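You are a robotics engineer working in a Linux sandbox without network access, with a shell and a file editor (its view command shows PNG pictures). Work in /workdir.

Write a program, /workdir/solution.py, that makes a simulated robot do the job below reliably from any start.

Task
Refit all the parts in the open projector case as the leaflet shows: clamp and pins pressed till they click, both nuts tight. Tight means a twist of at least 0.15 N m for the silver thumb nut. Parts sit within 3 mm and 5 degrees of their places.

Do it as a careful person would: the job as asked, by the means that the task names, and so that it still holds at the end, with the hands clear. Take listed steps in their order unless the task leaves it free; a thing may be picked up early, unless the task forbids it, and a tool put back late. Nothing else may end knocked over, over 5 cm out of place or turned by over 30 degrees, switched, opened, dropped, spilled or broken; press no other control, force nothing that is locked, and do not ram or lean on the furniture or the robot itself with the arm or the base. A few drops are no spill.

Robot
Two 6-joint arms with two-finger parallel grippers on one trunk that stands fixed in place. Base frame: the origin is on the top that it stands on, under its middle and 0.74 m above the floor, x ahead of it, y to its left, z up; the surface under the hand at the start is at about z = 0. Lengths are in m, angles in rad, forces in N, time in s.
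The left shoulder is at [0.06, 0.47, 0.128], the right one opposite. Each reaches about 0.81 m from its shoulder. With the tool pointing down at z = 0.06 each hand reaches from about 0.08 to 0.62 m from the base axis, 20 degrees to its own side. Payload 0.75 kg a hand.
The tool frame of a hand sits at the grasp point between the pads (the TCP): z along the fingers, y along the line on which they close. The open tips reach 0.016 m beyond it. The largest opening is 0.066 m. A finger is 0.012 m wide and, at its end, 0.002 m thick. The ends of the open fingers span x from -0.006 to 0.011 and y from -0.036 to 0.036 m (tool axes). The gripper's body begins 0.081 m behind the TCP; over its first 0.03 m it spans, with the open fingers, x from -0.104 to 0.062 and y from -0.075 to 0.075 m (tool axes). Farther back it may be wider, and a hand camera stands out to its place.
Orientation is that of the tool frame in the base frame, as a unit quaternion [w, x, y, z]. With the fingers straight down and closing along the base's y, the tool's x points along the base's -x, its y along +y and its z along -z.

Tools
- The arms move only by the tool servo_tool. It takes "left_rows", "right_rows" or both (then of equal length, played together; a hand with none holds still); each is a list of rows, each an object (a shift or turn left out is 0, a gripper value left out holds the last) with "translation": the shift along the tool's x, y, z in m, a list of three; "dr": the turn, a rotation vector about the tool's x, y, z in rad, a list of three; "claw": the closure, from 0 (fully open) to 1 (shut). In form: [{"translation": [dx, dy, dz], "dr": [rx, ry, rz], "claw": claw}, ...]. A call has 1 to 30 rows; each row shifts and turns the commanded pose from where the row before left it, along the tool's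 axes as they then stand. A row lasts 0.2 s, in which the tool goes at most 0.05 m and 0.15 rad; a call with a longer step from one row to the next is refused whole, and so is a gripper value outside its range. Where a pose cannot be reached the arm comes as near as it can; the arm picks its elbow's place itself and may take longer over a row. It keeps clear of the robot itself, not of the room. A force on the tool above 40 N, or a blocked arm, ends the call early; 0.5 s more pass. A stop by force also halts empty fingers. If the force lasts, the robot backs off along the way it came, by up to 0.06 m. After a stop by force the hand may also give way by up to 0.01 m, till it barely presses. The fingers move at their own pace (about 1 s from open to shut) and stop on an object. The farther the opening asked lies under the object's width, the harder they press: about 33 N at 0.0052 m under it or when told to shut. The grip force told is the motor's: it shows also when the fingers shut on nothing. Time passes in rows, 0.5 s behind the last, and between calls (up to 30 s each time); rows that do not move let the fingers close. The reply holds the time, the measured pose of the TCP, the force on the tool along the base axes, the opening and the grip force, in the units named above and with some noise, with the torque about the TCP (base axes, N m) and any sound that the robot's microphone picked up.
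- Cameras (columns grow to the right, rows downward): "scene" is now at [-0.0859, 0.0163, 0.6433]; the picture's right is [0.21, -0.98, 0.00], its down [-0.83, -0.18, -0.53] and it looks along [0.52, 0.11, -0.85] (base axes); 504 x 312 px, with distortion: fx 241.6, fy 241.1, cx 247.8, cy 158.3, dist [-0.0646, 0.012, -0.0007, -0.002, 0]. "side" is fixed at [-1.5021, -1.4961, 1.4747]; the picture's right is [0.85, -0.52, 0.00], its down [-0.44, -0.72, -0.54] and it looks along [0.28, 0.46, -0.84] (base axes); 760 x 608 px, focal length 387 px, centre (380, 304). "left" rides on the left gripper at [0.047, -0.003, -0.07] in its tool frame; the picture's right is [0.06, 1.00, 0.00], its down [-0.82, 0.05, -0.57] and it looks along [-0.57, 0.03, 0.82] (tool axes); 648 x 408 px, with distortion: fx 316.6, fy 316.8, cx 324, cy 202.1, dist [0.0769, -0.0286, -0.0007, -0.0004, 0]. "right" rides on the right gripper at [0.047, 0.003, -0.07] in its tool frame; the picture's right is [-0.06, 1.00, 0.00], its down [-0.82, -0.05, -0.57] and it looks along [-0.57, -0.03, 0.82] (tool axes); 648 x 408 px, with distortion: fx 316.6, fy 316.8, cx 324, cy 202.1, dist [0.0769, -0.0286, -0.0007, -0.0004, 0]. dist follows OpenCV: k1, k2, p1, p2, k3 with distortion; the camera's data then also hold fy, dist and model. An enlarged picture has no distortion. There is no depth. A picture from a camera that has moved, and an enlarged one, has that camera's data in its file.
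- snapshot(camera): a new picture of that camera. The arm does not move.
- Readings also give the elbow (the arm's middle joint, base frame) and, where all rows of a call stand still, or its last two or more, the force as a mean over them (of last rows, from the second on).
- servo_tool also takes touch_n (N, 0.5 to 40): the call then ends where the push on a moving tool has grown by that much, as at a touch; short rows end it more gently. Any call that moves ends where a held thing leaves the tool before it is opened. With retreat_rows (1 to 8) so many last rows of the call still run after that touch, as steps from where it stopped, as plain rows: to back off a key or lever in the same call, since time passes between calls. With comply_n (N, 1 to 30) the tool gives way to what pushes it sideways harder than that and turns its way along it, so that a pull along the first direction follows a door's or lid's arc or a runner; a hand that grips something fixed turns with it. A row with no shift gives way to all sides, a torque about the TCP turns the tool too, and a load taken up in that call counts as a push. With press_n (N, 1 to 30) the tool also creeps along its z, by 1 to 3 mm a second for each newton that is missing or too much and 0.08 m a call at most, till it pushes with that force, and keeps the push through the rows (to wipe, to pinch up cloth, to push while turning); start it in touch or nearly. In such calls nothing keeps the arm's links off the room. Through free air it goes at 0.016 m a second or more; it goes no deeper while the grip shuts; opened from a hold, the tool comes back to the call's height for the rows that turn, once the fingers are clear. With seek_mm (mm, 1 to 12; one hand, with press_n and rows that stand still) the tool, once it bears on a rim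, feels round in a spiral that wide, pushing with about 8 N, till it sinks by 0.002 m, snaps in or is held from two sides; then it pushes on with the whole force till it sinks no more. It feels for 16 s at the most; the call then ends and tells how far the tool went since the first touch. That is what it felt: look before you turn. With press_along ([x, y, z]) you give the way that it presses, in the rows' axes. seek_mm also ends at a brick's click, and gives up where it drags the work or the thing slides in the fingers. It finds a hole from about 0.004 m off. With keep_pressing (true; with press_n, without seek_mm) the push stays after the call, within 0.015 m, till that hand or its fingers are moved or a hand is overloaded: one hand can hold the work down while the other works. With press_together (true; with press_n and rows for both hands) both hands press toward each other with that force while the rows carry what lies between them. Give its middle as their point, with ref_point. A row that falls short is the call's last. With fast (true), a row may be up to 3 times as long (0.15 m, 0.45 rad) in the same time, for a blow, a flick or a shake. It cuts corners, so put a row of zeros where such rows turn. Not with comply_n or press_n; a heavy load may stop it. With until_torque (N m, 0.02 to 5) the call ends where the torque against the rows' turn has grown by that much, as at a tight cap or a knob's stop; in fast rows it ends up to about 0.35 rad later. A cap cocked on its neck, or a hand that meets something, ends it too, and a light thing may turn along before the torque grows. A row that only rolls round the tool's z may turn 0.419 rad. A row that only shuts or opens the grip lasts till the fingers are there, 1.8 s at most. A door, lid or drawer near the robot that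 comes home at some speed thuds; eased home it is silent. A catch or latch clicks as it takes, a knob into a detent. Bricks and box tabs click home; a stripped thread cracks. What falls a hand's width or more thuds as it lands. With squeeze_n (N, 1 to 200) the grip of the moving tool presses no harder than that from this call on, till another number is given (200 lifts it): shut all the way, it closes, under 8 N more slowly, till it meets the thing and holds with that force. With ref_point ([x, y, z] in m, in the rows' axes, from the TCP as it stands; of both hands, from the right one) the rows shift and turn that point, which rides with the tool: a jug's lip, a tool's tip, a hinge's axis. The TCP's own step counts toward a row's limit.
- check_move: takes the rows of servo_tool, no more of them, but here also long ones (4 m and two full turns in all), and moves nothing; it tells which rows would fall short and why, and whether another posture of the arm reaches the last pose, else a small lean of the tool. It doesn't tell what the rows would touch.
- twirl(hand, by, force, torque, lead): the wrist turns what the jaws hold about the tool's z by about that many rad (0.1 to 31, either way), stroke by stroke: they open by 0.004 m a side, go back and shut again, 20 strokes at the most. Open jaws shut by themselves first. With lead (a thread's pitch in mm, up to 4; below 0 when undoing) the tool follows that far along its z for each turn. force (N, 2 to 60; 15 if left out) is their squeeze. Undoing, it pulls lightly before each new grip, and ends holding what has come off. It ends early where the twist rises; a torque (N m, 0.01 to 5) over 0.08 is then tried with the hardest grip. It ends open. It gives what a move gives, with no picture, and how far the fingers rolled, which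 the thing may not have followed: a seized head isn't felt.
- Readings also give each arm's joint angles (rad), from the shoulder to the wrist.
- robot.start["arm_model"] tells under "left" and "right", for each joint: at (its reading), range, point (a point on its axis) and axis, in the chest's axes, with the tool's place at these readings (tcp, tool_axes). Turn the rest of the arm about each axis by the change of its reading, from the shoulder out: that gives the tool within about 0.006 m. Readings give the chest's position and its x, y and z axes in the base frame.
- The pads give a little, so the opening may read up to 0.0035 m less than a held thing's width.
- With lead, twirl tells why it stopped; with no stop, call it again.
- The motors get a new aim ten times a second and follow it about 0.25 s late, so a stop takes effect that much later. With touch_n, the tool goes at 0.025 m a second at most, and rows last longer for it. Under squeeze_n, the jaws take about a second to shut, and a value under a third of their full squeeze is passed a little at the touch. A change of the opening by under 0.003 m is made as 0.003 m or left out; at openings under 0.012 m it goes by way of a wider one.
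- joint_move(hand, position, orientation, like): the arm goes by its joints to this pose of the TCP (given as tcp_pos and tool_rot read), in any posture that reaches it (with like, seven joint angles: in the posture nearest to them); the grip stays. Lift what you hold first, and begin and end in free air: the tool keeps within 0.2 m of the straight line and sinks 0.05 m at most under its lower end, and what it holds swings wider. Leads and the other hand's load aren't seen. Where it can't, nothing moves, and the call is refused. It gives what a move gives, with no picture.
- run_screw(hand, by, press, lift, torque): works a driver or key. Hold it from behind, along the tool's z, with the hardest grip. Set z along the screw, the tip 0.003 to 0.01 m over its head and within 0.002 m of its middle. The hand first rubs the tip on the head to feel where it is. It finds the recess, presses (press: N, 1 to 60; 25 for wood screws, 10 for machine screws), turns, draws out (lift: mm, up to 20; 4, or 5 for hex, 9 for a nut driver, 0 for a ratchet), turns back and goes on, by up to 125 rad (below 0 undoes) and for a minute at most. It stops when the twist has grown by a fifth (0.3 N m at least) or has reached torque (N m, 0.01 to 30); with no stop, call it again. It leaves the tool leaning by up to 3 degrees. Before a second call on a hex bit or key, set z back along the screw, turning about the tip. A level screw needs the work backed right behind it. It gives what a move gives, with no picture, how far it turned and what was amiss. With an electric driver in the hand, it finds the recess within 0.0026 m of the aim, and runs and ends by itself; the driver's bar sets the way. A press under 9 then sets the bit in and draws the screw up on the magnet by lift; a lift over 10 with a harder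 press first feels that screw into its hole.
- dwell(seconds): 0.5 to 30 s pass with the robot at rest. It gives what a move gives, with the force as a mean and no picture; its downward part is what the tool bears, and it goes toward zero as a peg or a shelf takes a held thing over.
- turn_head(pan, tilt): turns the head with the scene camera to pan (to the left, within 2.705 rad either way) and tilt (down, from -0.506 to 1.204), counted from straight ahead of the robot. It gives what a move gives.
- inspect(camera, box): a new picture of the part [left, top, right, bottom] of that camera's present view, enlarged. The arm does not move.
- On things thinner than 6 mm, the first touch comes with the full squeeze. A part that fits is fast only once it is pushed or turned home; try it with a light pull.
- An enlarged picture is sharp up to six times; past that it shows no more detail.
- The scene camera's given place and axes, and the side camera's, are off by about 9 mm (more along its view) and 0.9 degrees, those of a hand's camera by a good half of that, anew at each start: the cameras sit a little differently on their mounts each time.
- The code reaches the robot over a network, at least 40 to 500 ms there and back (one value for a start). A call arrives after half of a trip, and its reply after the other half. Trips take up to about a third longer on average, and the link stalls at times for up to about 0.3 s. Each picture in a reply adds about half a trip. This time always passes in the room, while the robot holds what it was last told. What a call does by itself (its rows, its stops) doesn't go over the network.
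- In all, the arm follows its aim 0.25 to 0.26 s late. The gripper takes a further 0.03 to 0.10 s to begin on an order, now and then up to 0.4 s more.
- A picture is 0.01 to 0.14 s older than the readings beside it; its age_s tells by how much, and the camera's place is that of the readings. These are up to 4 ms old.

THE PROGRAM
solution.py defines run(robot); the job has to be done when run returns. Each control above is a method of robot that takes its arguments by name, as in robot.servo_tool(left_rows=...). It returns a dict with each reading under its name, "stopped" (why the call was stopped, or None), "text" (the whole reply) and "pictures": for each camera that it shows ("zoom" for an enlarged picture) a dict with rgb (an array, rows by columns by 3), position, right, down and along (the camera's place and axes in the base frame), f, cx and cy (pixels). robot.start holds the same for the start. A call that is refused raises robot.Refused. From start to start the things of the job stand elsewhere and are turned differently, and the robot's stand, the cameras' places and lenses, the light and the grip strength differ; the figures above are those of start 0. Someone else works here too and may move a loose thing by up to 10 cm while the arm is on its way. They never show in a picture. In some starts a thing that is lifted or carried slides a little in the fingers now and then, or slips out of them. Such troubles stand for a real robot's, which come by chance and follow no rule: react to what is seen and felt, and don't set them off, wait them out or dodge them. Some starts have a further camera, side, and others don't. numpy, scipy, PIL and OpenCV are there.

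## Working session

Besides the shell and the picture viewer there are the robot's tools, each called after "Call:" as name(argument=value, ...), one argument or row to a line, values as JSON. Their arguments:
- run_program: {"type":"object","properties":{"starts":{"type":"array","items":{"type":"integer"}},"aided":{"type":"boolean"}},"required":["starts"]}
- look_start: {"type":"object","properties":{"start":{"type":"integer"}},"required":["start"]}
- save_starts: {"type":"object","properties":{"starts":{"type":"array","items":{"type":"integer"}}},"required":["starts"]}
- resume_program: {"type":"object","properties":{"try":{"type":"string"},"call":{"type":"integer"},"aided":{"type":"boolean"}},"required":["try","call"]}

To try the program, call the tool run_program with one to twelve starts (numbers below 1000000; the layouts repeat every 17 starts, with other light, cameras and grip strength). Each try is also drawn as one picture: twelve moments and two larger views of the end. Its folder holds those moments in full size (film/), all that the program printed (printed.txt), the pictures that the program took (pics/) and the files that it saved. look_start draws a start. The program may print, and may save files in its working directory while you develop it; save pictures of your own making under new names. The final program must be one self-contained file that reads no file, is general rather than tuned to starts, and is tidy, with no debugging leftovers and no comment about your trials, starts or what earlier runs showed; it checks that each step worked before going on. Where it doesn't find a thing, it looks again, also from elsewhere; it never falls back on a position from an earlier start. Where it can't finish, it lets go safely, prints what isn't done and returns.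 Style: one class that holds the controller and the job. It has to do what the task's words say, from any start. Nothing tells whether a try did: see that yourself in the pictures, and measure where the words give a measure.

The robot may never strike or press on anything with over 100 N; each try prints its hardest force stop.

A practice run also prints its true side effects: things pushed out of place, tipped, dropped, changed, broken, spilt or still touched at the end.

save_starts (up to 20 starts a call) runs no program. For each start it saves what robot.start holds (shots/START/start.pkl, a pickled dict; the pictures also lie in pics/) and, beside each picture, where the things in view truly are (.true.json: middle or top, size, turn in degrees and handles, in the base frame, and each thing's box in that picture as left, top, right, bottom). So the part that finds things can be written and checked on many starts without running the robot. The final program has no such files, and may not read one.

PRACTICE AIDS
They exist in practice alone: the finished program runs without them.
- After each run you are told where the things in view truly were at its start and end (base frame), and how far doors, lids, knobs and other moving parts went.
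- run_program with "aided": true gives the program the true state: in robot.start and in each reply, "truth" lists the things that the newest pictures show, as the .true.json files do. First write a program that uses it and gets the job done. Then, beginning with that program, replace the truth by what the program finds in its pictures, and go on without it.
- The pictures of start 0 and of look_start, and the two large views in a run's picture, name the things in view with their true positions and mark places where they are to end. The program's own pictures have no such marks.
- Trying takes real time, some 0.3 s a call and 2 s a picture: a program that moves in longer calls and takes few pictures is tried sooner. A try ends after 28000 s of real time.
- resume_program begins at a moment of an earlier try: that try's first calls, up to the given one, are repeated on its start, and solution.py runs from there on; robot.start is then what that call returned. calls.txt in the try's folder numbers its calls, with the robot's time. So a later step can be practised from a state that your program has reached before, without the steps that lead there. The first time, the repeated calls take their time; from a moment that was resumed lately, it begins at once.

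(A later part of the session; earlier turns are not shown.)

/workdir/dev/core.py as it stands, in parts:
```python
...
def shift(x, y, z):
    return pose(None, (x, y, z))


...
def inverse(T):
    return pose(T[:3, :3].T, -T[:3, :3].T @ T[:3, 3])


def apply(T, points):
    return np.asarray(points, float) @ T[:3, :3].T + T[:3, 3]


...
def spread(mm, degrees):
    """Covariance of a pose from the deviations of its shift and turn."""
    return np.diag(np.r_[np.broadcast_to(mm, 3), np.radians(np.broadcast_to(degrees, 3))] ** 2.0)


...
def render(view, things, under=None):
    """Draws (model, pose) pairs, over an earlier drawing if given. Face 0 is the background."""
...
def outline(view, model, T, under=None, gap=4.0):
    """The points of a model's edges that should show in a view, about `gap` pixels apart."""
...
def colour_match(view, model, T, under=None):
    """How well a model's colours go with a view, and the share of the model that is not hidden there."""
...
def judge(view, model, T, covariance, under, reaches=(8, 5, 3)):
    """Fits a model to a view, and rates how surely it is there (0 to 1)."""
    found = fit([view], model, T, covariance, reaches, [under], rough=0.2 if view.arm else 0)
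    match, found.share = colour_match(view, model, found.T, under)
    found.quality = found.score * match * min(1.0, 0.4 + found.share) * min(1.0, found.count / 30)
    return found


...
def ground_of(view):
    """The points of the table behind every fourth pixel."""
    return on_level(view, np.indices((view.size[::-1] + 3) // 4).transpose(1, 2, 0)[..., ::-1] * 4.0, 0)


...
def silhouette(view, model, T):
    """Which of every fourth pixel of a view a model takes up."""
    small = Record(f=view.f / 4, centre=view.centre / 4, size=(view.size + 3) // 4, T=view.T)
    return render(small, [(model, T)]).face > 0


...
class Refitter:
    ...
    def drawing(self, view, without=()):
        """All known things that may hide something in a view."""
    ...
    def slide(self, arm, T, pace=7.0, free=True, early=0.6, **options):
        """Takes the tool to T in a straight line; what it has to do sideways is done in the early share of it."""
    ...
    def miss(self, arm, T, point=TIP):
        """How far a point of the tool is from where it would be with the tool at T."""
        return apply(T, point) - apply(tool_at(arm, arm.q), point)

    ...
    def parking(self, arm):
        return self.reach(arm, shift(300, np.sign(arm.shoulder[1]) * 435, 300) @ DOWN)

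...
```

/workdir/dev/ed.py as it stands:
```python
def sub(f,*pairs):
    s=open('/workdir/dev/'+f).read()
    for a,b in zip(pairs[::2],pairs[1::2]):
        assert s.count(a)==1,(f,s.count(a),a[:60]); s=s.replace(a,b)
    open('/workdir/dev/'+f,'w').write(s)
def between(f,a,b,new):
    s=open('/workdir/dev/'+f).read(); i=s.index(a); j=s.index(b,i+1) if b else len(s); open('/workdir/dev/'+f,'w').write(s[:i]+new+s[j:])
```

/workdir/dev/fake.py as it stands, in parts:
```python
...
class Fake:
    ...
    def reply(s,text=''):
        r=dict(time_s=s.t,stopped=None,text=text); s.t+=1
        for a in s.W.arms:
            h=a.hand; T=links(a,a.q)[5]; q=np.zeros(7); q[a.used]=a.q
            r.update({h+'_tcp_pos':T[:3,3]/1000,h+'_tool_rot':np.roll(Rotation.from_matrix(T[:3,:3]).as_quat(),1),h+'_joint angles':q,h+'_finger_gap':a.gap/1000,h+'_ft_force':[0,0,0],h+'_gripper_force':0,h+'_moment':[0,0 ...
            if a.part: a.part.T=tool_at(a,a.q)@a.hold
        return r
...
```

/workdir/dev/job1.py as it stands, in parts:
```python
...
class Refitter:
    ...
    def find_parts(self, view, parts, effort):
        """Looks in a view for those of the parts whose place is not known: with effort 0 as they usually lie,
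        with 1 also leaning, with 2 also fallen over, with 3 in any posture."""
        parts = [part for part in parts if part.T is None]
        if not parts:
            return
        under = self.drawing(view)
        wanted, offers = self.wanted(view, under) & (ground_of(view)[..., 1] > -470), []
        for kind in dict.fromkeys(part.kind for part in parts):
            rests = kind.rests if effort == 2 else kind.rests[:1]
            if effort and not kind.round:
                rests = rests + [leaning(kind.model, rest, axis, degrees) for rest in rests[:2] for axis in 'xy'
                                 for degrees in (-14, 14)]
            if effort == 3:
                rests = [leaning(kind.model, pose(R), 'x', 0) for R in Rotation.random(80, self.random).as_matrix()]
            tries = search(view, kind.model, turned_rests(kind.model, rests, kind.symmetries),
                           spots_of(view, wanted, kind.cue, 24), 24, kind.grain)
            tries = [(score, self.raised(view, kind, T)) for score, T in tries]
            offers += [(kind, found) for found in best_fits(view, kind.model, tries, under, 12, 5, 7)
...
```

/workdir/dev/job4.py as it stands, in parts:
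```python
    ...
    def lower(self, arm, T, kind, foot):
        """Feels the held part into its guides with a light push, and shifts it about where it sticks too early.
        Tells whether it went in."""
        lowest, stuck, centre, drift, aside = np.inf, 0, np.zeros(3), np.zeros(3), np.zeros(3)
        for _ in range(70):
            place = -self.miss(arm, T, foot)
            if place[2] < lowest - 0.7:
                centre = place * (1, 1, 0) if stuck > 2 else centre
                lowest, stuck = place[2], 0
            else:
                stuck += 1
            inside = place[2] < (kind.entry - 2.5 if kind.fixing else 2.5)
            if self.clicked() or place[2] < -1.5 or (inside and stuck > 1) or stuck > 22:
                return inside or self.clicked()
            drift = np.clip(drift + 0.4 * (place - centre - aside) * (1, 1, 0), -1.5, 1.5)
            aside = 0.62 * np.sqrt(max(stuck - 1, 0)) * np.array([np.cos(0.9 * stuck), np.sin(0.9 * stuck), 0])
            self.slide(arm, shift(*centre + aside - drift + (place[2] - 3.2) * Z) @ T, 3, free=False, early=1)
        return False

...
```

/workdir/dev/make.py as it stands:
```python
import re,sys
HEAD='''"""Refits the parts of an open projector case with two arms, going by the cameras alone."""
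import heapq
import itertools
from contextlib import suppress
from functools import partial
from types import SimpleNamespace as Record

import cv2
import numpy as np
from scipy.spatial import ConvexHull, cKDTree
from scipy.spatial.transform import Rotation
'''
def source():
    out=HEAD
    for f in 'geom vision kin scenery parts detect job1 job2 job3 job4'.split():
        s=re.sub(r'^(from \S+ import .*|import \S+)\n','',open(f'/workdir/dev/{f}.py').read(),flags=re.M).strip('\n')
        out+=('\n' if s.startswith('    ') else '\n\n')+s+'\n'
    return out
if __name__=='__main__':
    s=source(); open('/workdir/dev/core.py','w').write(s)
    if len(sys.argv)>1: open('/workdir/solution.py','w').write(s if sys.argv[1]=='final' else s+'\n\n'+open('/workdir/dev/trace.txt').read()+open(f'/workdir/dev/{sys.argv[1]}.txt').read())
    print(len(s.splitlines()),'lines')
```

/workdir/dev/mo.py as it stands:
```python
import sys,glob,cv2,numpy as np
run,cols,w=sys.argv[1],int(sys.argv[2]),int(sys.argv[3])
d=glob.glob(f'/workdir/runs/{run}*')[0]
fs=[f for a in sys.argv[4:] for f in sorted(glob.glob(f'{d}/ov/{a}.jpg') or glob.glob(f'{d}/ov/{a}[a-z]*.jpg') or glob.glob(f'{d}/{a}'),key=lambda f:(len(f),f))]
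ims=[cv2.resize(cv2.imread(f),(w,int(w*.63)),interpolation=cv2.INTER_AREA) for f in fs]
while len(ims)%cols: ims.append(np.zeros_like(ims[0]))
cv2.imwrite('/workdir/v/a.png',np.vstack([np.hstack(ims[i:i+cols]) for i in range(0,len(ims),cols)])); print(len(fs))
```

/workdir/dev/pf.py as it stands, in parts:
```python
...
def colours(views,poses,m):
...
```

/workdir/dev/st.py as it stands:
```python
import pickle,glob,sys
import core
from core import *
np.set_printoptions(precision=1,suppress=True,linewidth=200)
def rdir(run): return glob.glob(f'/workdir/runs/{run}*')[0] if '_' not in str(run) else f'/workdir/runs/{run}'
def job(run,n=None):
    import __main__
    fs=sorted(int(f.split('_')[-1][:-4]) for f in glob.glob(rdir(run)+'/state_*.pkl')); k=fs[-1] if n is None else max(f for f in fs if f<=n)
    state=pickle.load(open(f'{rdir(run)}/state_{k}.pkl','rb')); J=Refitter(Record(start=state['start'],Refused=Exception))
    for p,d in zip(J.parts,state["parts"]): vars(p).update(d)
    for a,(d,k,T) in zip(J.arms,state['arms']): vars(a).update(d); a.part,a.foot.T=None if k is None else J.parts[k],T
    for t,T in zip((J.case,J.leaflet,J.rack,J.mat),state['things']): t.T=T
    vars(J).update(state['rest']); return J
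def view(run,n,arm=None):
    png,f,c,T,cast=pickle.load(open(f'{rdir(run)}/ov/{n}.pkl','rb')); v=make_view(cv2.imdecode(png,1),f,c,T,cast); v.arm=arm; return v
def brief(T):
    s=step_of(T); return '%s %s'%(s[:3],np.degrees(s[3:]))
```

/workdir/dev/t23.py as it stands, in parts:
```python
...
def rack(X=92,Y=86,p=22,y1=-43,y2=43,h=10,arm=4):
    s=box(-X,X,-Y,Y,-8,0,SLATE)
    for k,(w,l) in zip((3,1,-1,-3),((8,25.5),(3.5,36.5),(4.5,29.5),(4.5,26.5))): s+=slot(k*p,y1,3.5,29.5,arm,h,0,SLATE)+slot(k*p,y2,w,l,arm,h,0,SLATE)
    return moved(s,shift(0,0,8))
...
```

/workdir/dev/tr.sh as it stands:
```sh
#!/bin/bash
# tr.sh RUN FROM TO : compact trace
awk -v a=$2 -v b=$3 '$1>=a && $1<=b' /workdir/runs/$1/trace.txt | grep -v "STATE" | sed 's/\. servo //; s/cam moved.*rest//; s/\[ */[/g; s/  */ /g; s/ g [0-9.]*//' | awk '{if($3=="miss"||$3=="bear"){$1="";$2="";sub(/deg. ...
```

```bash
cd /workdir/dev; n=$(grep -m1 "PLAN red glass ('fit_in" /workdir/runs/033_start21/trace.txt | cut -d' ' -f1); ./tr.sh 033_start21 $n $((n+66)) 120 | grep -v " miss" | cut -d' ' -f1,3- | sed 's/ g 3.*//'
```

```text
226 PLAN red glass ('fit_in', 'left', 'cost 3.1', 'tilt 23', 'gap', 13.0) 0s
227 . joint l [228. 551.1 124.1] F [1.4 1.3 0.2] gap 4.7
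228 l 30 [430.5 182.4 131.2] F [1.2 -1.1 1.9] gap 4.7
229 l 3 [429.9 182.6 120. ] F [1.1 -2.5 1.8] gap 4.7
230 case l [-0. -0. 0.] [-0. -0.1 -0. ]
232 load 0.67 [-0.1 -0. -0.3] [-0.2 0.6 0.3]
237 case l [-0.2 -0.2 0.1] [-0.1 0. -0.1]
239 load 0.65 [0.1 -0.1 -0.3] [-0.1 0.1 0.1]
292 l 1 [429.7 184.6 62.5] F [-2.8 2.1 1. ] gap 12.7
```

```bash
cd /workdir/dev; awk '$1>=239 && $1<=296' /workdir/runs/033_start21/trace.txt | grep -E "servo|PLACED" | sed -E 's/^([0-9]+) [0-9]+ +\. servo l [0-9]+ //; s/ gap.*//' | paste - - - | cut -c1-200; grep -E "PLACED|look filter" /workdir/runs/033_start21/trace.txt | cut -c1-80 | head -16;  python mo.py 033_start21 3 560 621look 623look 239load0 239load1 237case 656look 657look 658look 659look
```

```text
[430.7 183.7  84.5] F [ 9.9 -5.1 -1.1]	[432.3 182.7  86.3] F [-3.9  2.4  0.3]	[429.5 185.1  84.1] F [-4.4  2.5  0. ]
[431.1 184.5  83.4] F [ 0.4 -0.5  0.3]	[431.8 184.3  83.2] F [-1.6  0.6  0.6]	[430.7 183.   82. ] F [-0.6 -0.2  1.3]
[429.9 183.2  80.7] F [ 2.4 -2.1  1.2]	[431.2 183.9  80.9] F [-6.4  4.9 -0.5]	[431.2 184.2  79.1] F [ 3.  -2.3  1.7]
[431.3 184.1  78.1] F [ 2.3 -2.5  1.8]	[431.  184.3  76. ] F [ 3.3 -2.1  2. ]	[430.9 184.3  75.7] F [ 0.6 -1.2  1.4]
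[430.9 184.3  75.5] F [ 1.7 -1.1  1.8]	[430.9 184.7  75.2] F [ 1.5 -0.4  2.1]	[431.2 183.4  74.8] F [-0.9  0.8 -0.2]
[430.3 184.6  73.9] F [-1.3  1.9 -0.3]	[430.3 184.6  73.9] F [-4.8  2.9 -1. ]	[431.2 183.6  75.6] F [-6.8  4.4 -1. ]
[430.5 184.1  74.4] F [ 3.2 -2.7  1. ]	[430.5 184.2  74.2] F [ 3.4 -2.2  0.2]	[430.5 183.8  73.2] F [ 3.  -0.9  2.1]
[430.5 183.7  73. ] F [ 2.9 -0.6  1.6]	[430.5 183.6  72.8] F [ 2.5 -2.   1. ]	[430.5 183.8  72.5] F [ 3.4 -2.1  1.5]
[430.5 183.8  72.2] F [ 3.  -1.   1.9]	[430.4 183.8  71.6] F [ 3.4 -1.9  2.1]	[430.4 183.9  71.2] F [ 3.2 -1.4  1.7]
[430.3 184.1  70.9] F [ 3.3 -1.6  1.3]	[430.3 184.1  70.7] F [0.4 0.9 1.1]	[430.3 184.1  70.6] F [-0.7  0.8  0.6]
[430.1 183.8  70.1] F [ 2.7 -1.1  2.2]	[430.1 183.7  69.7] F [ 3.  -1.7  2.2]	[430.4 183.4  69.4] F [ 2.6 -1.   2.1]
[430.2 183.6  68.4] F [ 5.8 -2.5  2.2]	[430.2 183.7  67.1] F [ 4.7 -2.4  2. ]	[430.2 183.7  66.9] F [ 2.1 -0.9  1.6]
[430.2 183.8  66.8] F [ 1.8 -0.8  1.4]	[430.2 183.8  66.7] F [1.5 0.4 1.7]	[430.1 183.9  66. ] F [ 5.3 -1.8  1.5]
[430.1 184.   65.8] F [ 2.5 -0.7  2.2]	[430.1 184.   65.7] F [ 2.2 -0.9  1.1]	[430.2 184.4  64.8] F [ 4.6 -2.5  2.4]
[430.2 184.5  64.6] F [2.8 0.1 1.1]	[430.2 184.5  64.5] F [ 2.6 -1.   1.9]	[430.2 184.6  64.3] F [ 2.5 -1.2  1.2]
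[430.3 184.4  63.6] F [ 5.5 -2.1  2.3]	[430.3 184.5  63.4] F [ 2.1 -0.2  0.9]	[430.3 184.5  63.3] F [ 1.3 -0.8  1.1]
[430.3 184.5  63.2] F [ 1.7 -0.3  0.8]	[430.3 184.7  62.6] F [ 6.2 -2.6  2.6]	[430.3 184.8  62.4] F [ 1.5 -0.5  1.8]
[430.3 184.8  62.3] F [ 2.2 -0.7  1.7]	[429.7 184.6  62.5] F [-2.8  2.1  1. ]	[429.8 184.2 125. ] F [ 1.2 -0.5 -2.8]
296 472 PLACED red glass True [0.59, 0.07, 0.77]		
132 252 PLACED funnel True [0.85, 0.24, 0.34]
170 307 PLACED lamp block True [0.83, 0.14, 0.16]
211 362 PLACED blue lens True [0.64, 0.17, 0.68]
296 472 PLACED red glass True [0.59, 0.07, 0.77]
369 567 PLACED green panel True [0.54, 0.1, 0.51]
413 624 PLACED yellow lens True [0.62, 0.32, 0.12]
457 680 PLACED lens barrel True [0.65, 0.38, 0.12]
501 739 PLACED mirror True [0.75, 0.43, 0.29]
573 884 PLACED clamp True [1, 0, 0]
617 940 PLACED fan True [0.64, 0.23, 0.36]
621 950 look filter True 0.34 [-2.4  3.2  3.1] [2.8 2.2 0.1]
623 952 look filter True 0.36 [ 0.3 -0.6 -0.4] [-1.5  1.8  0. ]
657 1003 look filter True 0.71 [ 0. -1.  0.] [-0.1  0.4 -0.2]
659 1005 look filter True 0.96 [-0.4  0.5 -0. ] [ 0.  -0.1  0.2]
708 1067 PLACED filter True [1, 0, 0]
782 1190 PLACED power board True [0.56, 0.31, 0.53]
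7
```

View /workdir/v/a.png

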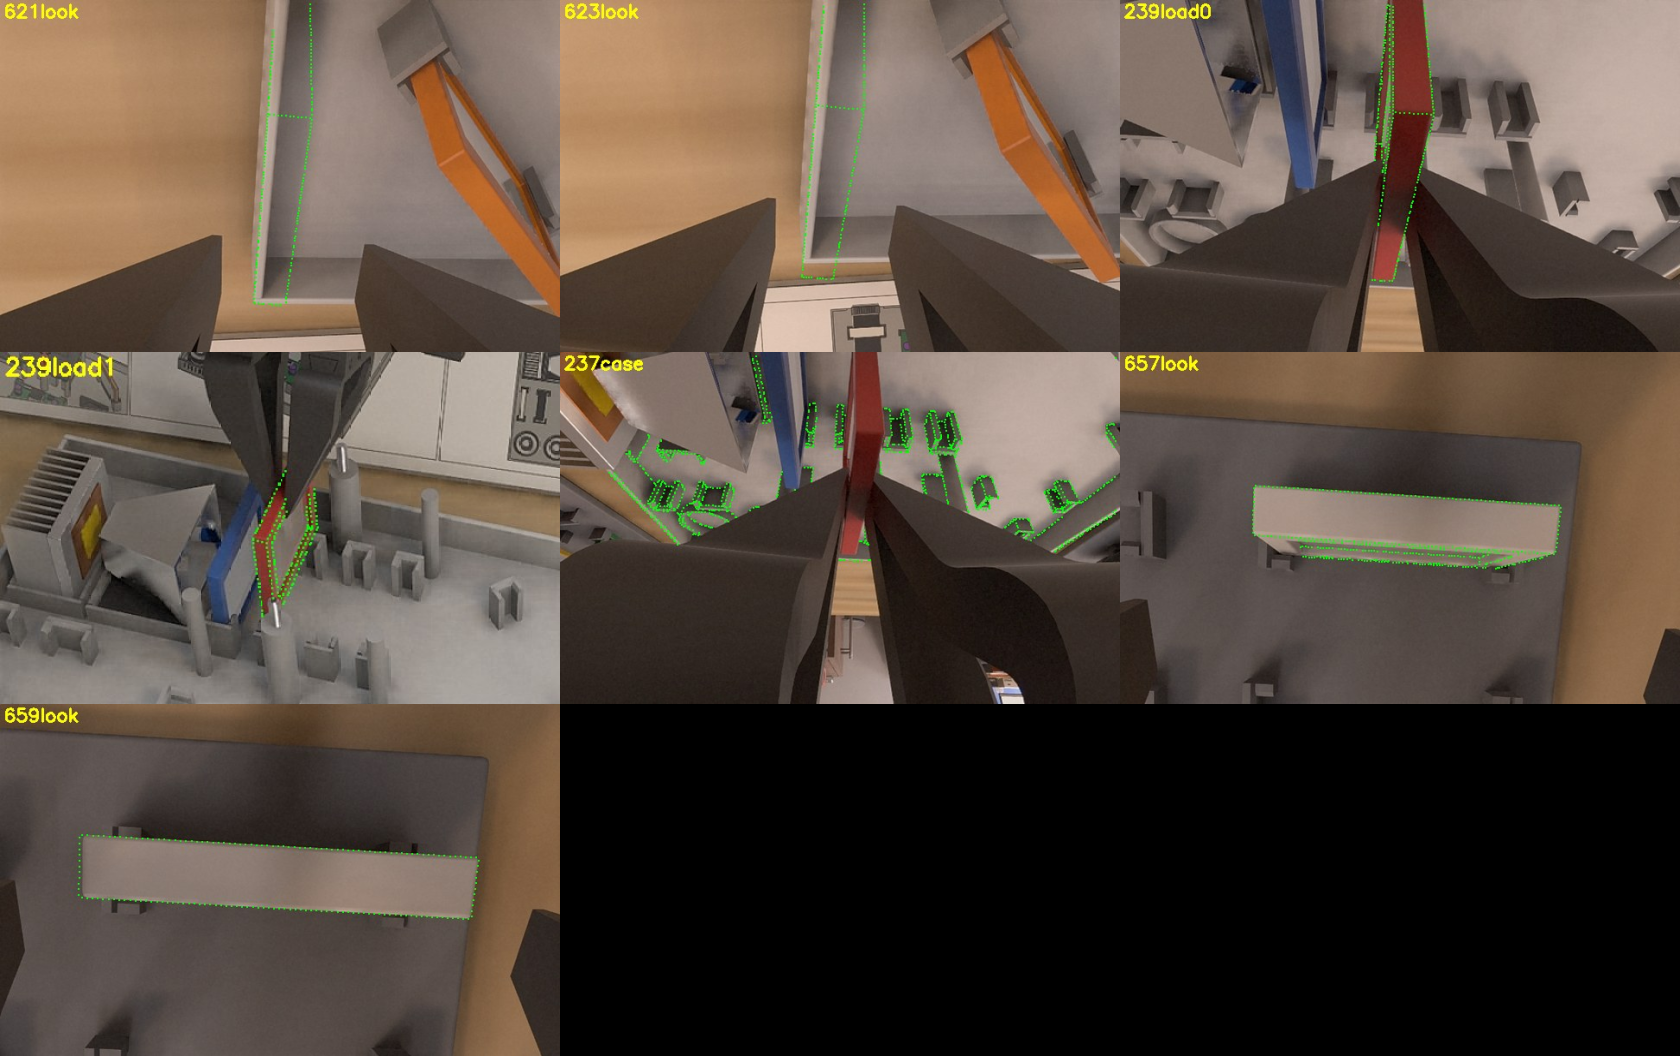

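```bash
cd /workdir/dev; export OMP_NUM_THREADS=1 OPENBLAS_NUM_THREADS=1; cat > t66.py <<'E'
import glob,re,collections,numpy as np
D=collections.defaultdict(list)
for d in sorted(glob.glob('/workdir/runs/02[68]_*')+glob.glob('/workdir/runs/03[123]_*')):
    cur=None
    for l in open(d+'/trace.txt'):
        m=re.match(r"(\d+) \d+ PLAN (.*) \('(\w+)'",l)
        if m: cur=m[3]
        m=re.match(r"(\d+) \d+ look (.*) (True|False) ([\d.]+)",l)
        if m and cur in('pick_up','hand_over'): D[m[2].replace('first ','').replace('second ','')].append((float(m[4]),d.split('/')[-1].replace('start','')+':'+m[1]+cur[0]))
for k,v in D.items():
    v.sort(); print(k.ljust(12),len(v),'med %.2f'%v[len(v)//2][0],' '.join('%.2f@%s'%x for x in v[:5] if x[0]<0.5))
E
python t66.py; cat > t67.py <<'E'
from st import *
import os
run='033_start21'; d=rdir(run); J=job(run,min(int(f.split('_')[-1][:-4]) for f in glob.glob(d+'/state_*.pkl')))
print([(p.name[:6],round(p.quality,2)) for p in J.parts if p.T is not None])
ns=sorted(int(os.path.basename(f)[:-4]) for f in glob.glob(d+'/ov/*.pkl')); v=view(run,ns[0]); v.T=J.scene
im=v.rgb.copy()
for p in J.parts:
    if p.T is not None:
        for u in outline(v,p.kind.model,p.T,None,5).uv: im[int(u[1]):int(u[1])+2,int(u[0]):int(u[0])+2]=(0,255,0)
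cv2.imwrite('/workdir/v/a.png',cv2.resize(im[:,:,::-1],None,fx=.7,fy=.7,interpolation=cv2.INTER_AREA))
E
python t67.py
```

```text
funnel       41 med 0.80 0.23@026_7:113p 0.44@028_9:188p 0.49@028_9:184p
lamp block   43 med 0.76 0.19@028_10:139p
blue lens    38 med 0.78 
red glass    53 med 0.79 0.35@026_5:300p
green panel  38 med 0.81 
yellow lens  38 med 0.84 
lens barrel  42 med 0.73 
mirror       40 med 0.90 
clamp        95 med 0.77 0.01@031_12:619p 0.13@026_8:708h 0.18@026_8:696h 0.20@026_8:684h 0.23@026_8:672h
fan          34 med 0.88 
filter       38 med 0.86 0.34@033_21:621p 0.36@033_21:623p 0.39@028_10:586p 0.45@026_3:601p 0.46@028_10:584p
power board  88 med 0.71 0.17@026_7:757p 0.17@028_2:710p 0.18@031_12:829p 0.26@028_2:746p 0.49@031_12:876h
speaker      102 med 0.65 0.00@028_10:737p 0.00@031_16:733p 0.49@033_20:844p 0.49@033_21:857p
main board   54 med 0.77 
pin          137 med 0.51 0.00@026_6:1045p 0.43@026_3:1124h 0.43@028_2:1159p 0.44@026_3:1105p 0.44@026_5:1230h
cover        44 med 0.83 
nut          90 med 0.66 
[('funnel', np.float64(0.66)), ('lamp b', np.float64(0.61)), ('blue l', np.float64(0.59)), ('red gl', np.float64(0.58)), ('green ', np.float64(0.52)), ('yellow', np.float64(0.59)), ('lens b', np.float64(0.68)), ('mirror', np.float64(0.71)), ('clamp', np.float64(0.8)), ('fan', np.float64(0.55)), ('filter', np.float64(0.49)), ('power ', np.float64(0.72)), ('first ', np.float64(0.79)), ('second', np.float64(0.7)), ('main b', np.float64(0.72)), ('first ', np.float64(0.73)), ('second', np.float64(0.63)), ('cover', np.float64(0.75)), ('first ', np.float64(0.72)), ('second', np.float64(0.72))]
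```

View /workdir/v/a.png

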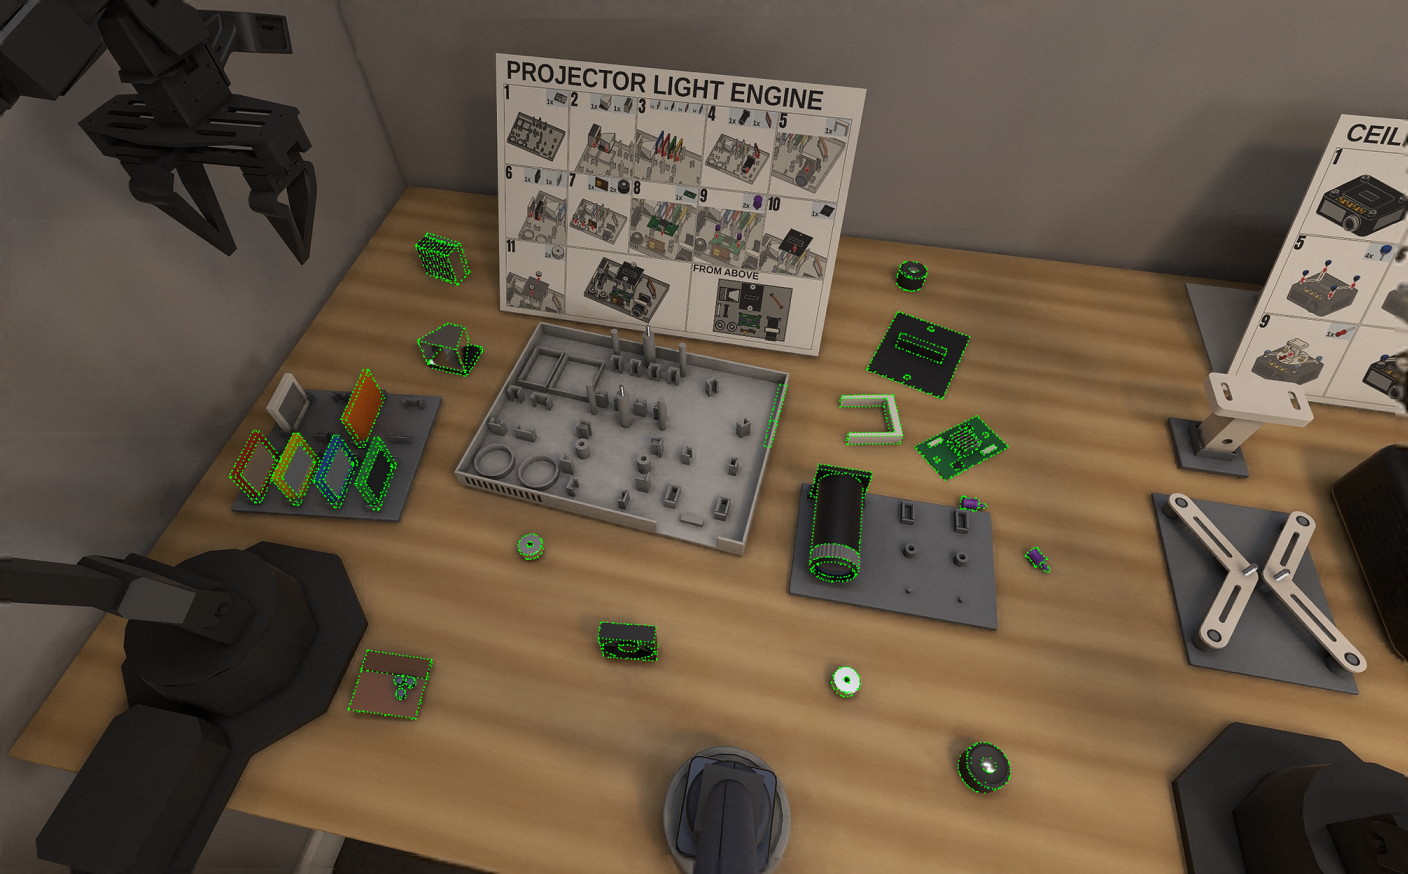

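```bash
cd /workdir/dev; export OMP_NUM_THREADS=1 OPENBLAS_NUM_THREADS=1; cat > t68.py <<'E'
from st import *
import os
for d in sorted(glob.glob('/workdir/runs/02[68]_*')+glob.glob('/workdir/runs/03[13]_*')):
    run=d.split('/')[-1]; J=job(run,min(int(f.split('_')[-1][:-4]) for f in glob.glob(d+'/state_*.pkl')))
    ns=sorted(int(os.path.basename(f)[:-4]) for f in glob.glob(d+'/ov/*.pkl')); v=view(run,ns[0]); v.T=J.scene
    for a in J.arms: a.q=J.parking(a); a.gap=66
    p=J.parts[10]; out=f'{run:12} was {p.quality:.2f} in rack at {apply(inverse(J.rack.T),p.T[:3,3])}'
    u=J.drawing(v,[p]); best=None
    for x in (-66,66):
        for y in (44.5,-41.3,41.3,-44.5):
            f=judge(v,p.kind.model,J.rack.T@shift(x,y,0),spread(3,3),u); f.match=colour_match(v,p.kind.model,f.T,u)[0]
            if best is None or f.quality>best.quality: best=f
    seen=render(v,[(p.kind.model,best.T)],u); m=(seen.owner[seen.face]==0)&(seen.colours[seen.face][...,0]>200)
    print(out,'| q %.2f score %.2f match %.2f'%(best.quality,best.score,best.match), np.percentile(np.exp(v.light[m])-20,(20,50,80),axis=0).round().tolist(), 'minq', sorted((round(float(x.quality),2),x.name) for x in J.parts if x.T is not None)[0],flush=True)
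E
python t68.py
```

```text
026_start2   was 0.58 in rack at [-64.3  40.   -0.1] | q 0.62 score 0.74 match 0.84 [[76.0, 67.0, 57.0], [115.0, 100.0, 84.0], [154.0, 136.0, 117.0]] minq (0.39, 'power board')
026_start3   was 0.55 in rack at [-65.5  40.9  -0. ] | q 0.61 score 0.68 match 0.89 [[88.0, 78.0, 67.0], [143.0, 125.0, 105.0], [171.0, 153.0, 131.0]] minq (0.5, 'second pin')
026_start5   was 0.54 in rack at [-66.2  41.7  -0. ] | q 0.55 score 0.68 match 0.81 [[73.0, 63.0, 55.0], [108.0, 92.0, 79.0], [140.0, 123.0, 106.0]] minq (0.54, 'filter')
026_start6   was 0.59 in rack at [-64.5  40.3  -0. ] | q 0.62 score 0.70 match 0.89 [[91.0, 78.0, 65.0], [139.0, 120.0, 101.0], [169.0, 151.0, 129.0]] minq (0.47, 'second pin')
026_start7   was 0.58 in rack at [-63.9  39.5  -0. ] | q 0.61 score 0.71 match 0.86 [[83.0, 73.0, 62.0], [120.0, 106.0, 90.0], [163.0, 146.0, 126.0]] minq (0.42, 'funnel')
026_start8   was 0.58 in rack at [-64.8  40.4  -0. ] | q 0.63 score 0.73 match 0.85 [[83.0, 71.0, 57.0], [127.0, 109.0, 91.0], [151.0, 132.0, 111.0]] minq (0.5, 'green panel')
028_start10  was 0.58 in rack at [-64.5  40.1  -0. ] | q 0.63 score 0.71 match 0.88 [[86.0, 76.0, 64.0], [131.0, 113.0, 95.0], [165.0, 147.0, 128.0]] minq (0.42, 'lamp block')
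028_start2   was 0.59 in rack at [-67.6  42.   -1.6] | q 0.62 score 0.75 match 0.82 [[73.0, 65.0, 55.0], [110.0, 95.0, 80.0], [153.0, 135.0, 116.0]] minq (0.43, 'power board')
028_start5   was 0.54 in rack at [-66.2  41.7  -0. ] | q 0.55 score 0.68 match 0.81 [[73.0, 63.0, 55.0], [108.0, 92.0, 79.0], [140.0, 123.0, 106.0]] minq (0.54, 'filter')
028_start8   was 0.57 in rack at [-64.9  40.4  -0. ] | q 0.61 score 0.71 match 0.85 [[84.0, 71.0, 57.0], [129.0, 111.0, 92.0], [151.0, 132.0, 110.0]] minq (0.37, 'second pin')
028_start9   was 0.56 in rack at [-66.1  41.    1.5] | q 0.61 score 0.68 match 0.90 [[91.0, 80.0, 68.0], [149.0, 131.0, 111.0], [171.0, 154.0, 133.0]] minq (0.5, 'second pin')
031_start12  was 0.62 in rack at [-65.2  40.6  -0. ] | q 0.63 score 0.72 match 0.88 [[87.0, 73.0, 58.0], [132.0, 115.0, 99.0], [176.0, 158.0, 136.0]] minq (0.45, 'second pin')
031_start14  was 0.62 in rack at [-64.9  40.3  -0. ] | q 0.64 score 0.71 match 0.91 [[94.0, 84.0, 71.0], [144.0, 127.0, 109.0], [178.0, 162.0, 141.0]] minq (0.48, 'green panel')
031_start16  was 0.56 in rack at [-64.1  39.8  -0. ] | q 0.61 score 0.69 match 0.88 [[81.0, 73.0, 64.0], [134.0, 118.0, 101.0], [169.0, 153.0, 133.0]] minq (0.5, 'green panel')
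031_start9   was 0.52 in rack at [-67.   41.8  -0. ] | q 0.61 score 0.68 match 0.90 [[88.0, 78.0, 66.0], [146.0, 128.0, 110.0], [172.0, 156.0, 135.0]] minq (0.5, 'green panel')
033_start17  was 0.54 in rack at [-65.2  40.9  -0. ] | q 0.61 score 0.69 match 0.88 [[87.0, 77.0, 64.0], [142.0, 124.0, 103.0], [171.0, 154.0, 132.0]] minq (0.5, 'fan')
033_start18  was 0.61 in rack at [-63.6  40.2  -0. ] | q 0.64 score 0.72 match 0.90 [[89.0, 78.0, 64.0], [132.0, 115.0, 97.0], [170.0, 153.0, 132.0]] minq (0.45, 'green panel')
033_start20  was 0.52 in rack at [-66.1  41.3  -5.7] | q 0.57 score 0.65 match 0.88 [[90.0, 80.0, 66.0], [149.0, 134.0, 114.0], [191.0, 175.0, 152.0]] minq (0.51, 'green panel')
033_start21  was 0.49 in rack at [488.5  62.4   0.4] | q 0.58 score 0.65 match 0.88 [[87.0, 77.0, 65.0], [139.0, 123.0, 103.0], [167.0, 149.0, 127.0]] minq (0.49, 'filter')
```

```bash
cd /workdir/dev; export OMP_NUM_THREADS=1 OPENBLAS_NUM_THREADS=1; cat > /tmp/e.py <<'E'
from ed import *
sub('job1.py','''        """Looks in a view for those of the parts whose place is not known: with effort 0 as they usually lie,
        with 1 also leaning, with 2 also fallen over, with 3 in any posture."""''','''        """Looks in a view for those of the parts whose place is not known: with effort 0 as they usually lie,
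        with 1 also leaning, with 2 also fallen over or in the case, with 3 in any posture."""''',
'''(ground_of(view)[..., 1] > -470), []
''','''(ground_of(view)[..., 1] > -470), []
        if effort < 2:
            wanted &= ~silhouette(view, self.case.model, self.case.T)
''')
sub('job4.py','''        lowest, stuck, centre, drift, aside = np.inf, 0, np.zeros(3), np.zeros(3), np.zeros(3)
''','''        lowest, stuck, lead, centre, drift, aside = np.inf, 0, 3.2, np.zeros(3), np.zeros(3), np.zeros(3)
''','''            self.slide(arm, shift(*centre + aside - drift + (place[2] - 3.2) * Z) @ T, 3, free=False, early=1)
''','''            reply = self.slide(arm, shift(*centre + aside - drift + (place[2] - lead) * Z) @ T, 3, free=False, early=1)
            push, sunk = reply[f'{arm.hand}_ft_force'][2], place[2] + self.miss(arm, T, foot)[2]
            lead = np.clip(lead + 0.7 * (push < 3.5 and sunk < 1) - 0.7 * (push > 7 or sunk > 2.5), 3.2, 6)
''')
E
PYTHONPATH=. python /tmp/e.py; python make.py; n=$(grep -m1 "PLACED red glass" /workdir/runs/033_start17/trace.txt | cut -d' ' -f1); m=$(grep -m1 "PLACED yellow" /workdir/runs/033_start17/trace.txt | cut -d' ' -f1);  python mo.py 033_start17 2 700 ${n}place0 ${n}place1 ${m}place0 ${m}place1; awk -v a=$((n-26)) -v b=$n '$1>=a && $1<=b' /workdir/runs/033_start17/trace.txt | grep -E "servo|load" | sed -E 's/^([0-9]+) [0-9]+ +\. servo l [0-9]+ //; s/ gap.*//' | paste - - - | cut -c1-200
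```

```text
2499 lines
4
247 340 load 0.71 [-1.   0.4  1.3] [-1.5 -1.  -0.2]	[425.1 144.2  97.3] F [ 1.7 -0.5  2.1]	251 343 load 0.66 [0.  0.1 0. ] [ 0.  -0.2 -0.2]
[425.4 143.5  90. ] F [ 0.9 -0.5  1.4]	[425.1 142.8  86. ] F [ 1.  -1.1  4.7]	[426.1 142.1  85.6] F [ 1.2 -0.8 11.5]
[426.1 142.   85.5] F [ 1.9 -2.1 12.2]	[425.2 142.7  85.5] F [ 5.  -5.3  2.3]	[424.9 145.   84.3] F [0.3 0.8 1.1]
[425.5 146.   83. ] F [ 0.1 -0.7  5.1]	[426.1 145.8  81.4] F [ 4.  -1.   3.4]	[425.9 146.   79.6] F [ 3.3 -0.7  1.7]
[425.9 146.3  77.9] F [1.4 1.  1.9]	[426.  146.2  77. ] F [ 2.3 -1.4  3.8]	[425.8 146.1  75.8] F [ 1.7 -0.2  3.1]
[426.  145.5  72.7] F [ 2.2 -0.3  2.4]	[425.8 145.4  69.6] F [1.6 1.9 1. ]	[426.  145.3  67.8] F [ 0.7 -0.1  2.5]
[425.9 145.3  65.2] F [ 2.2 -2.2  2.3]	[426.  145.2  63.7] F [ 0.7 -0.1  7.1]	[424.2 143.4  62.2] F [0.2 0.2 1.6]
[426.3 144.7 122.7] F [-0.8  1.  -2.7]		
```

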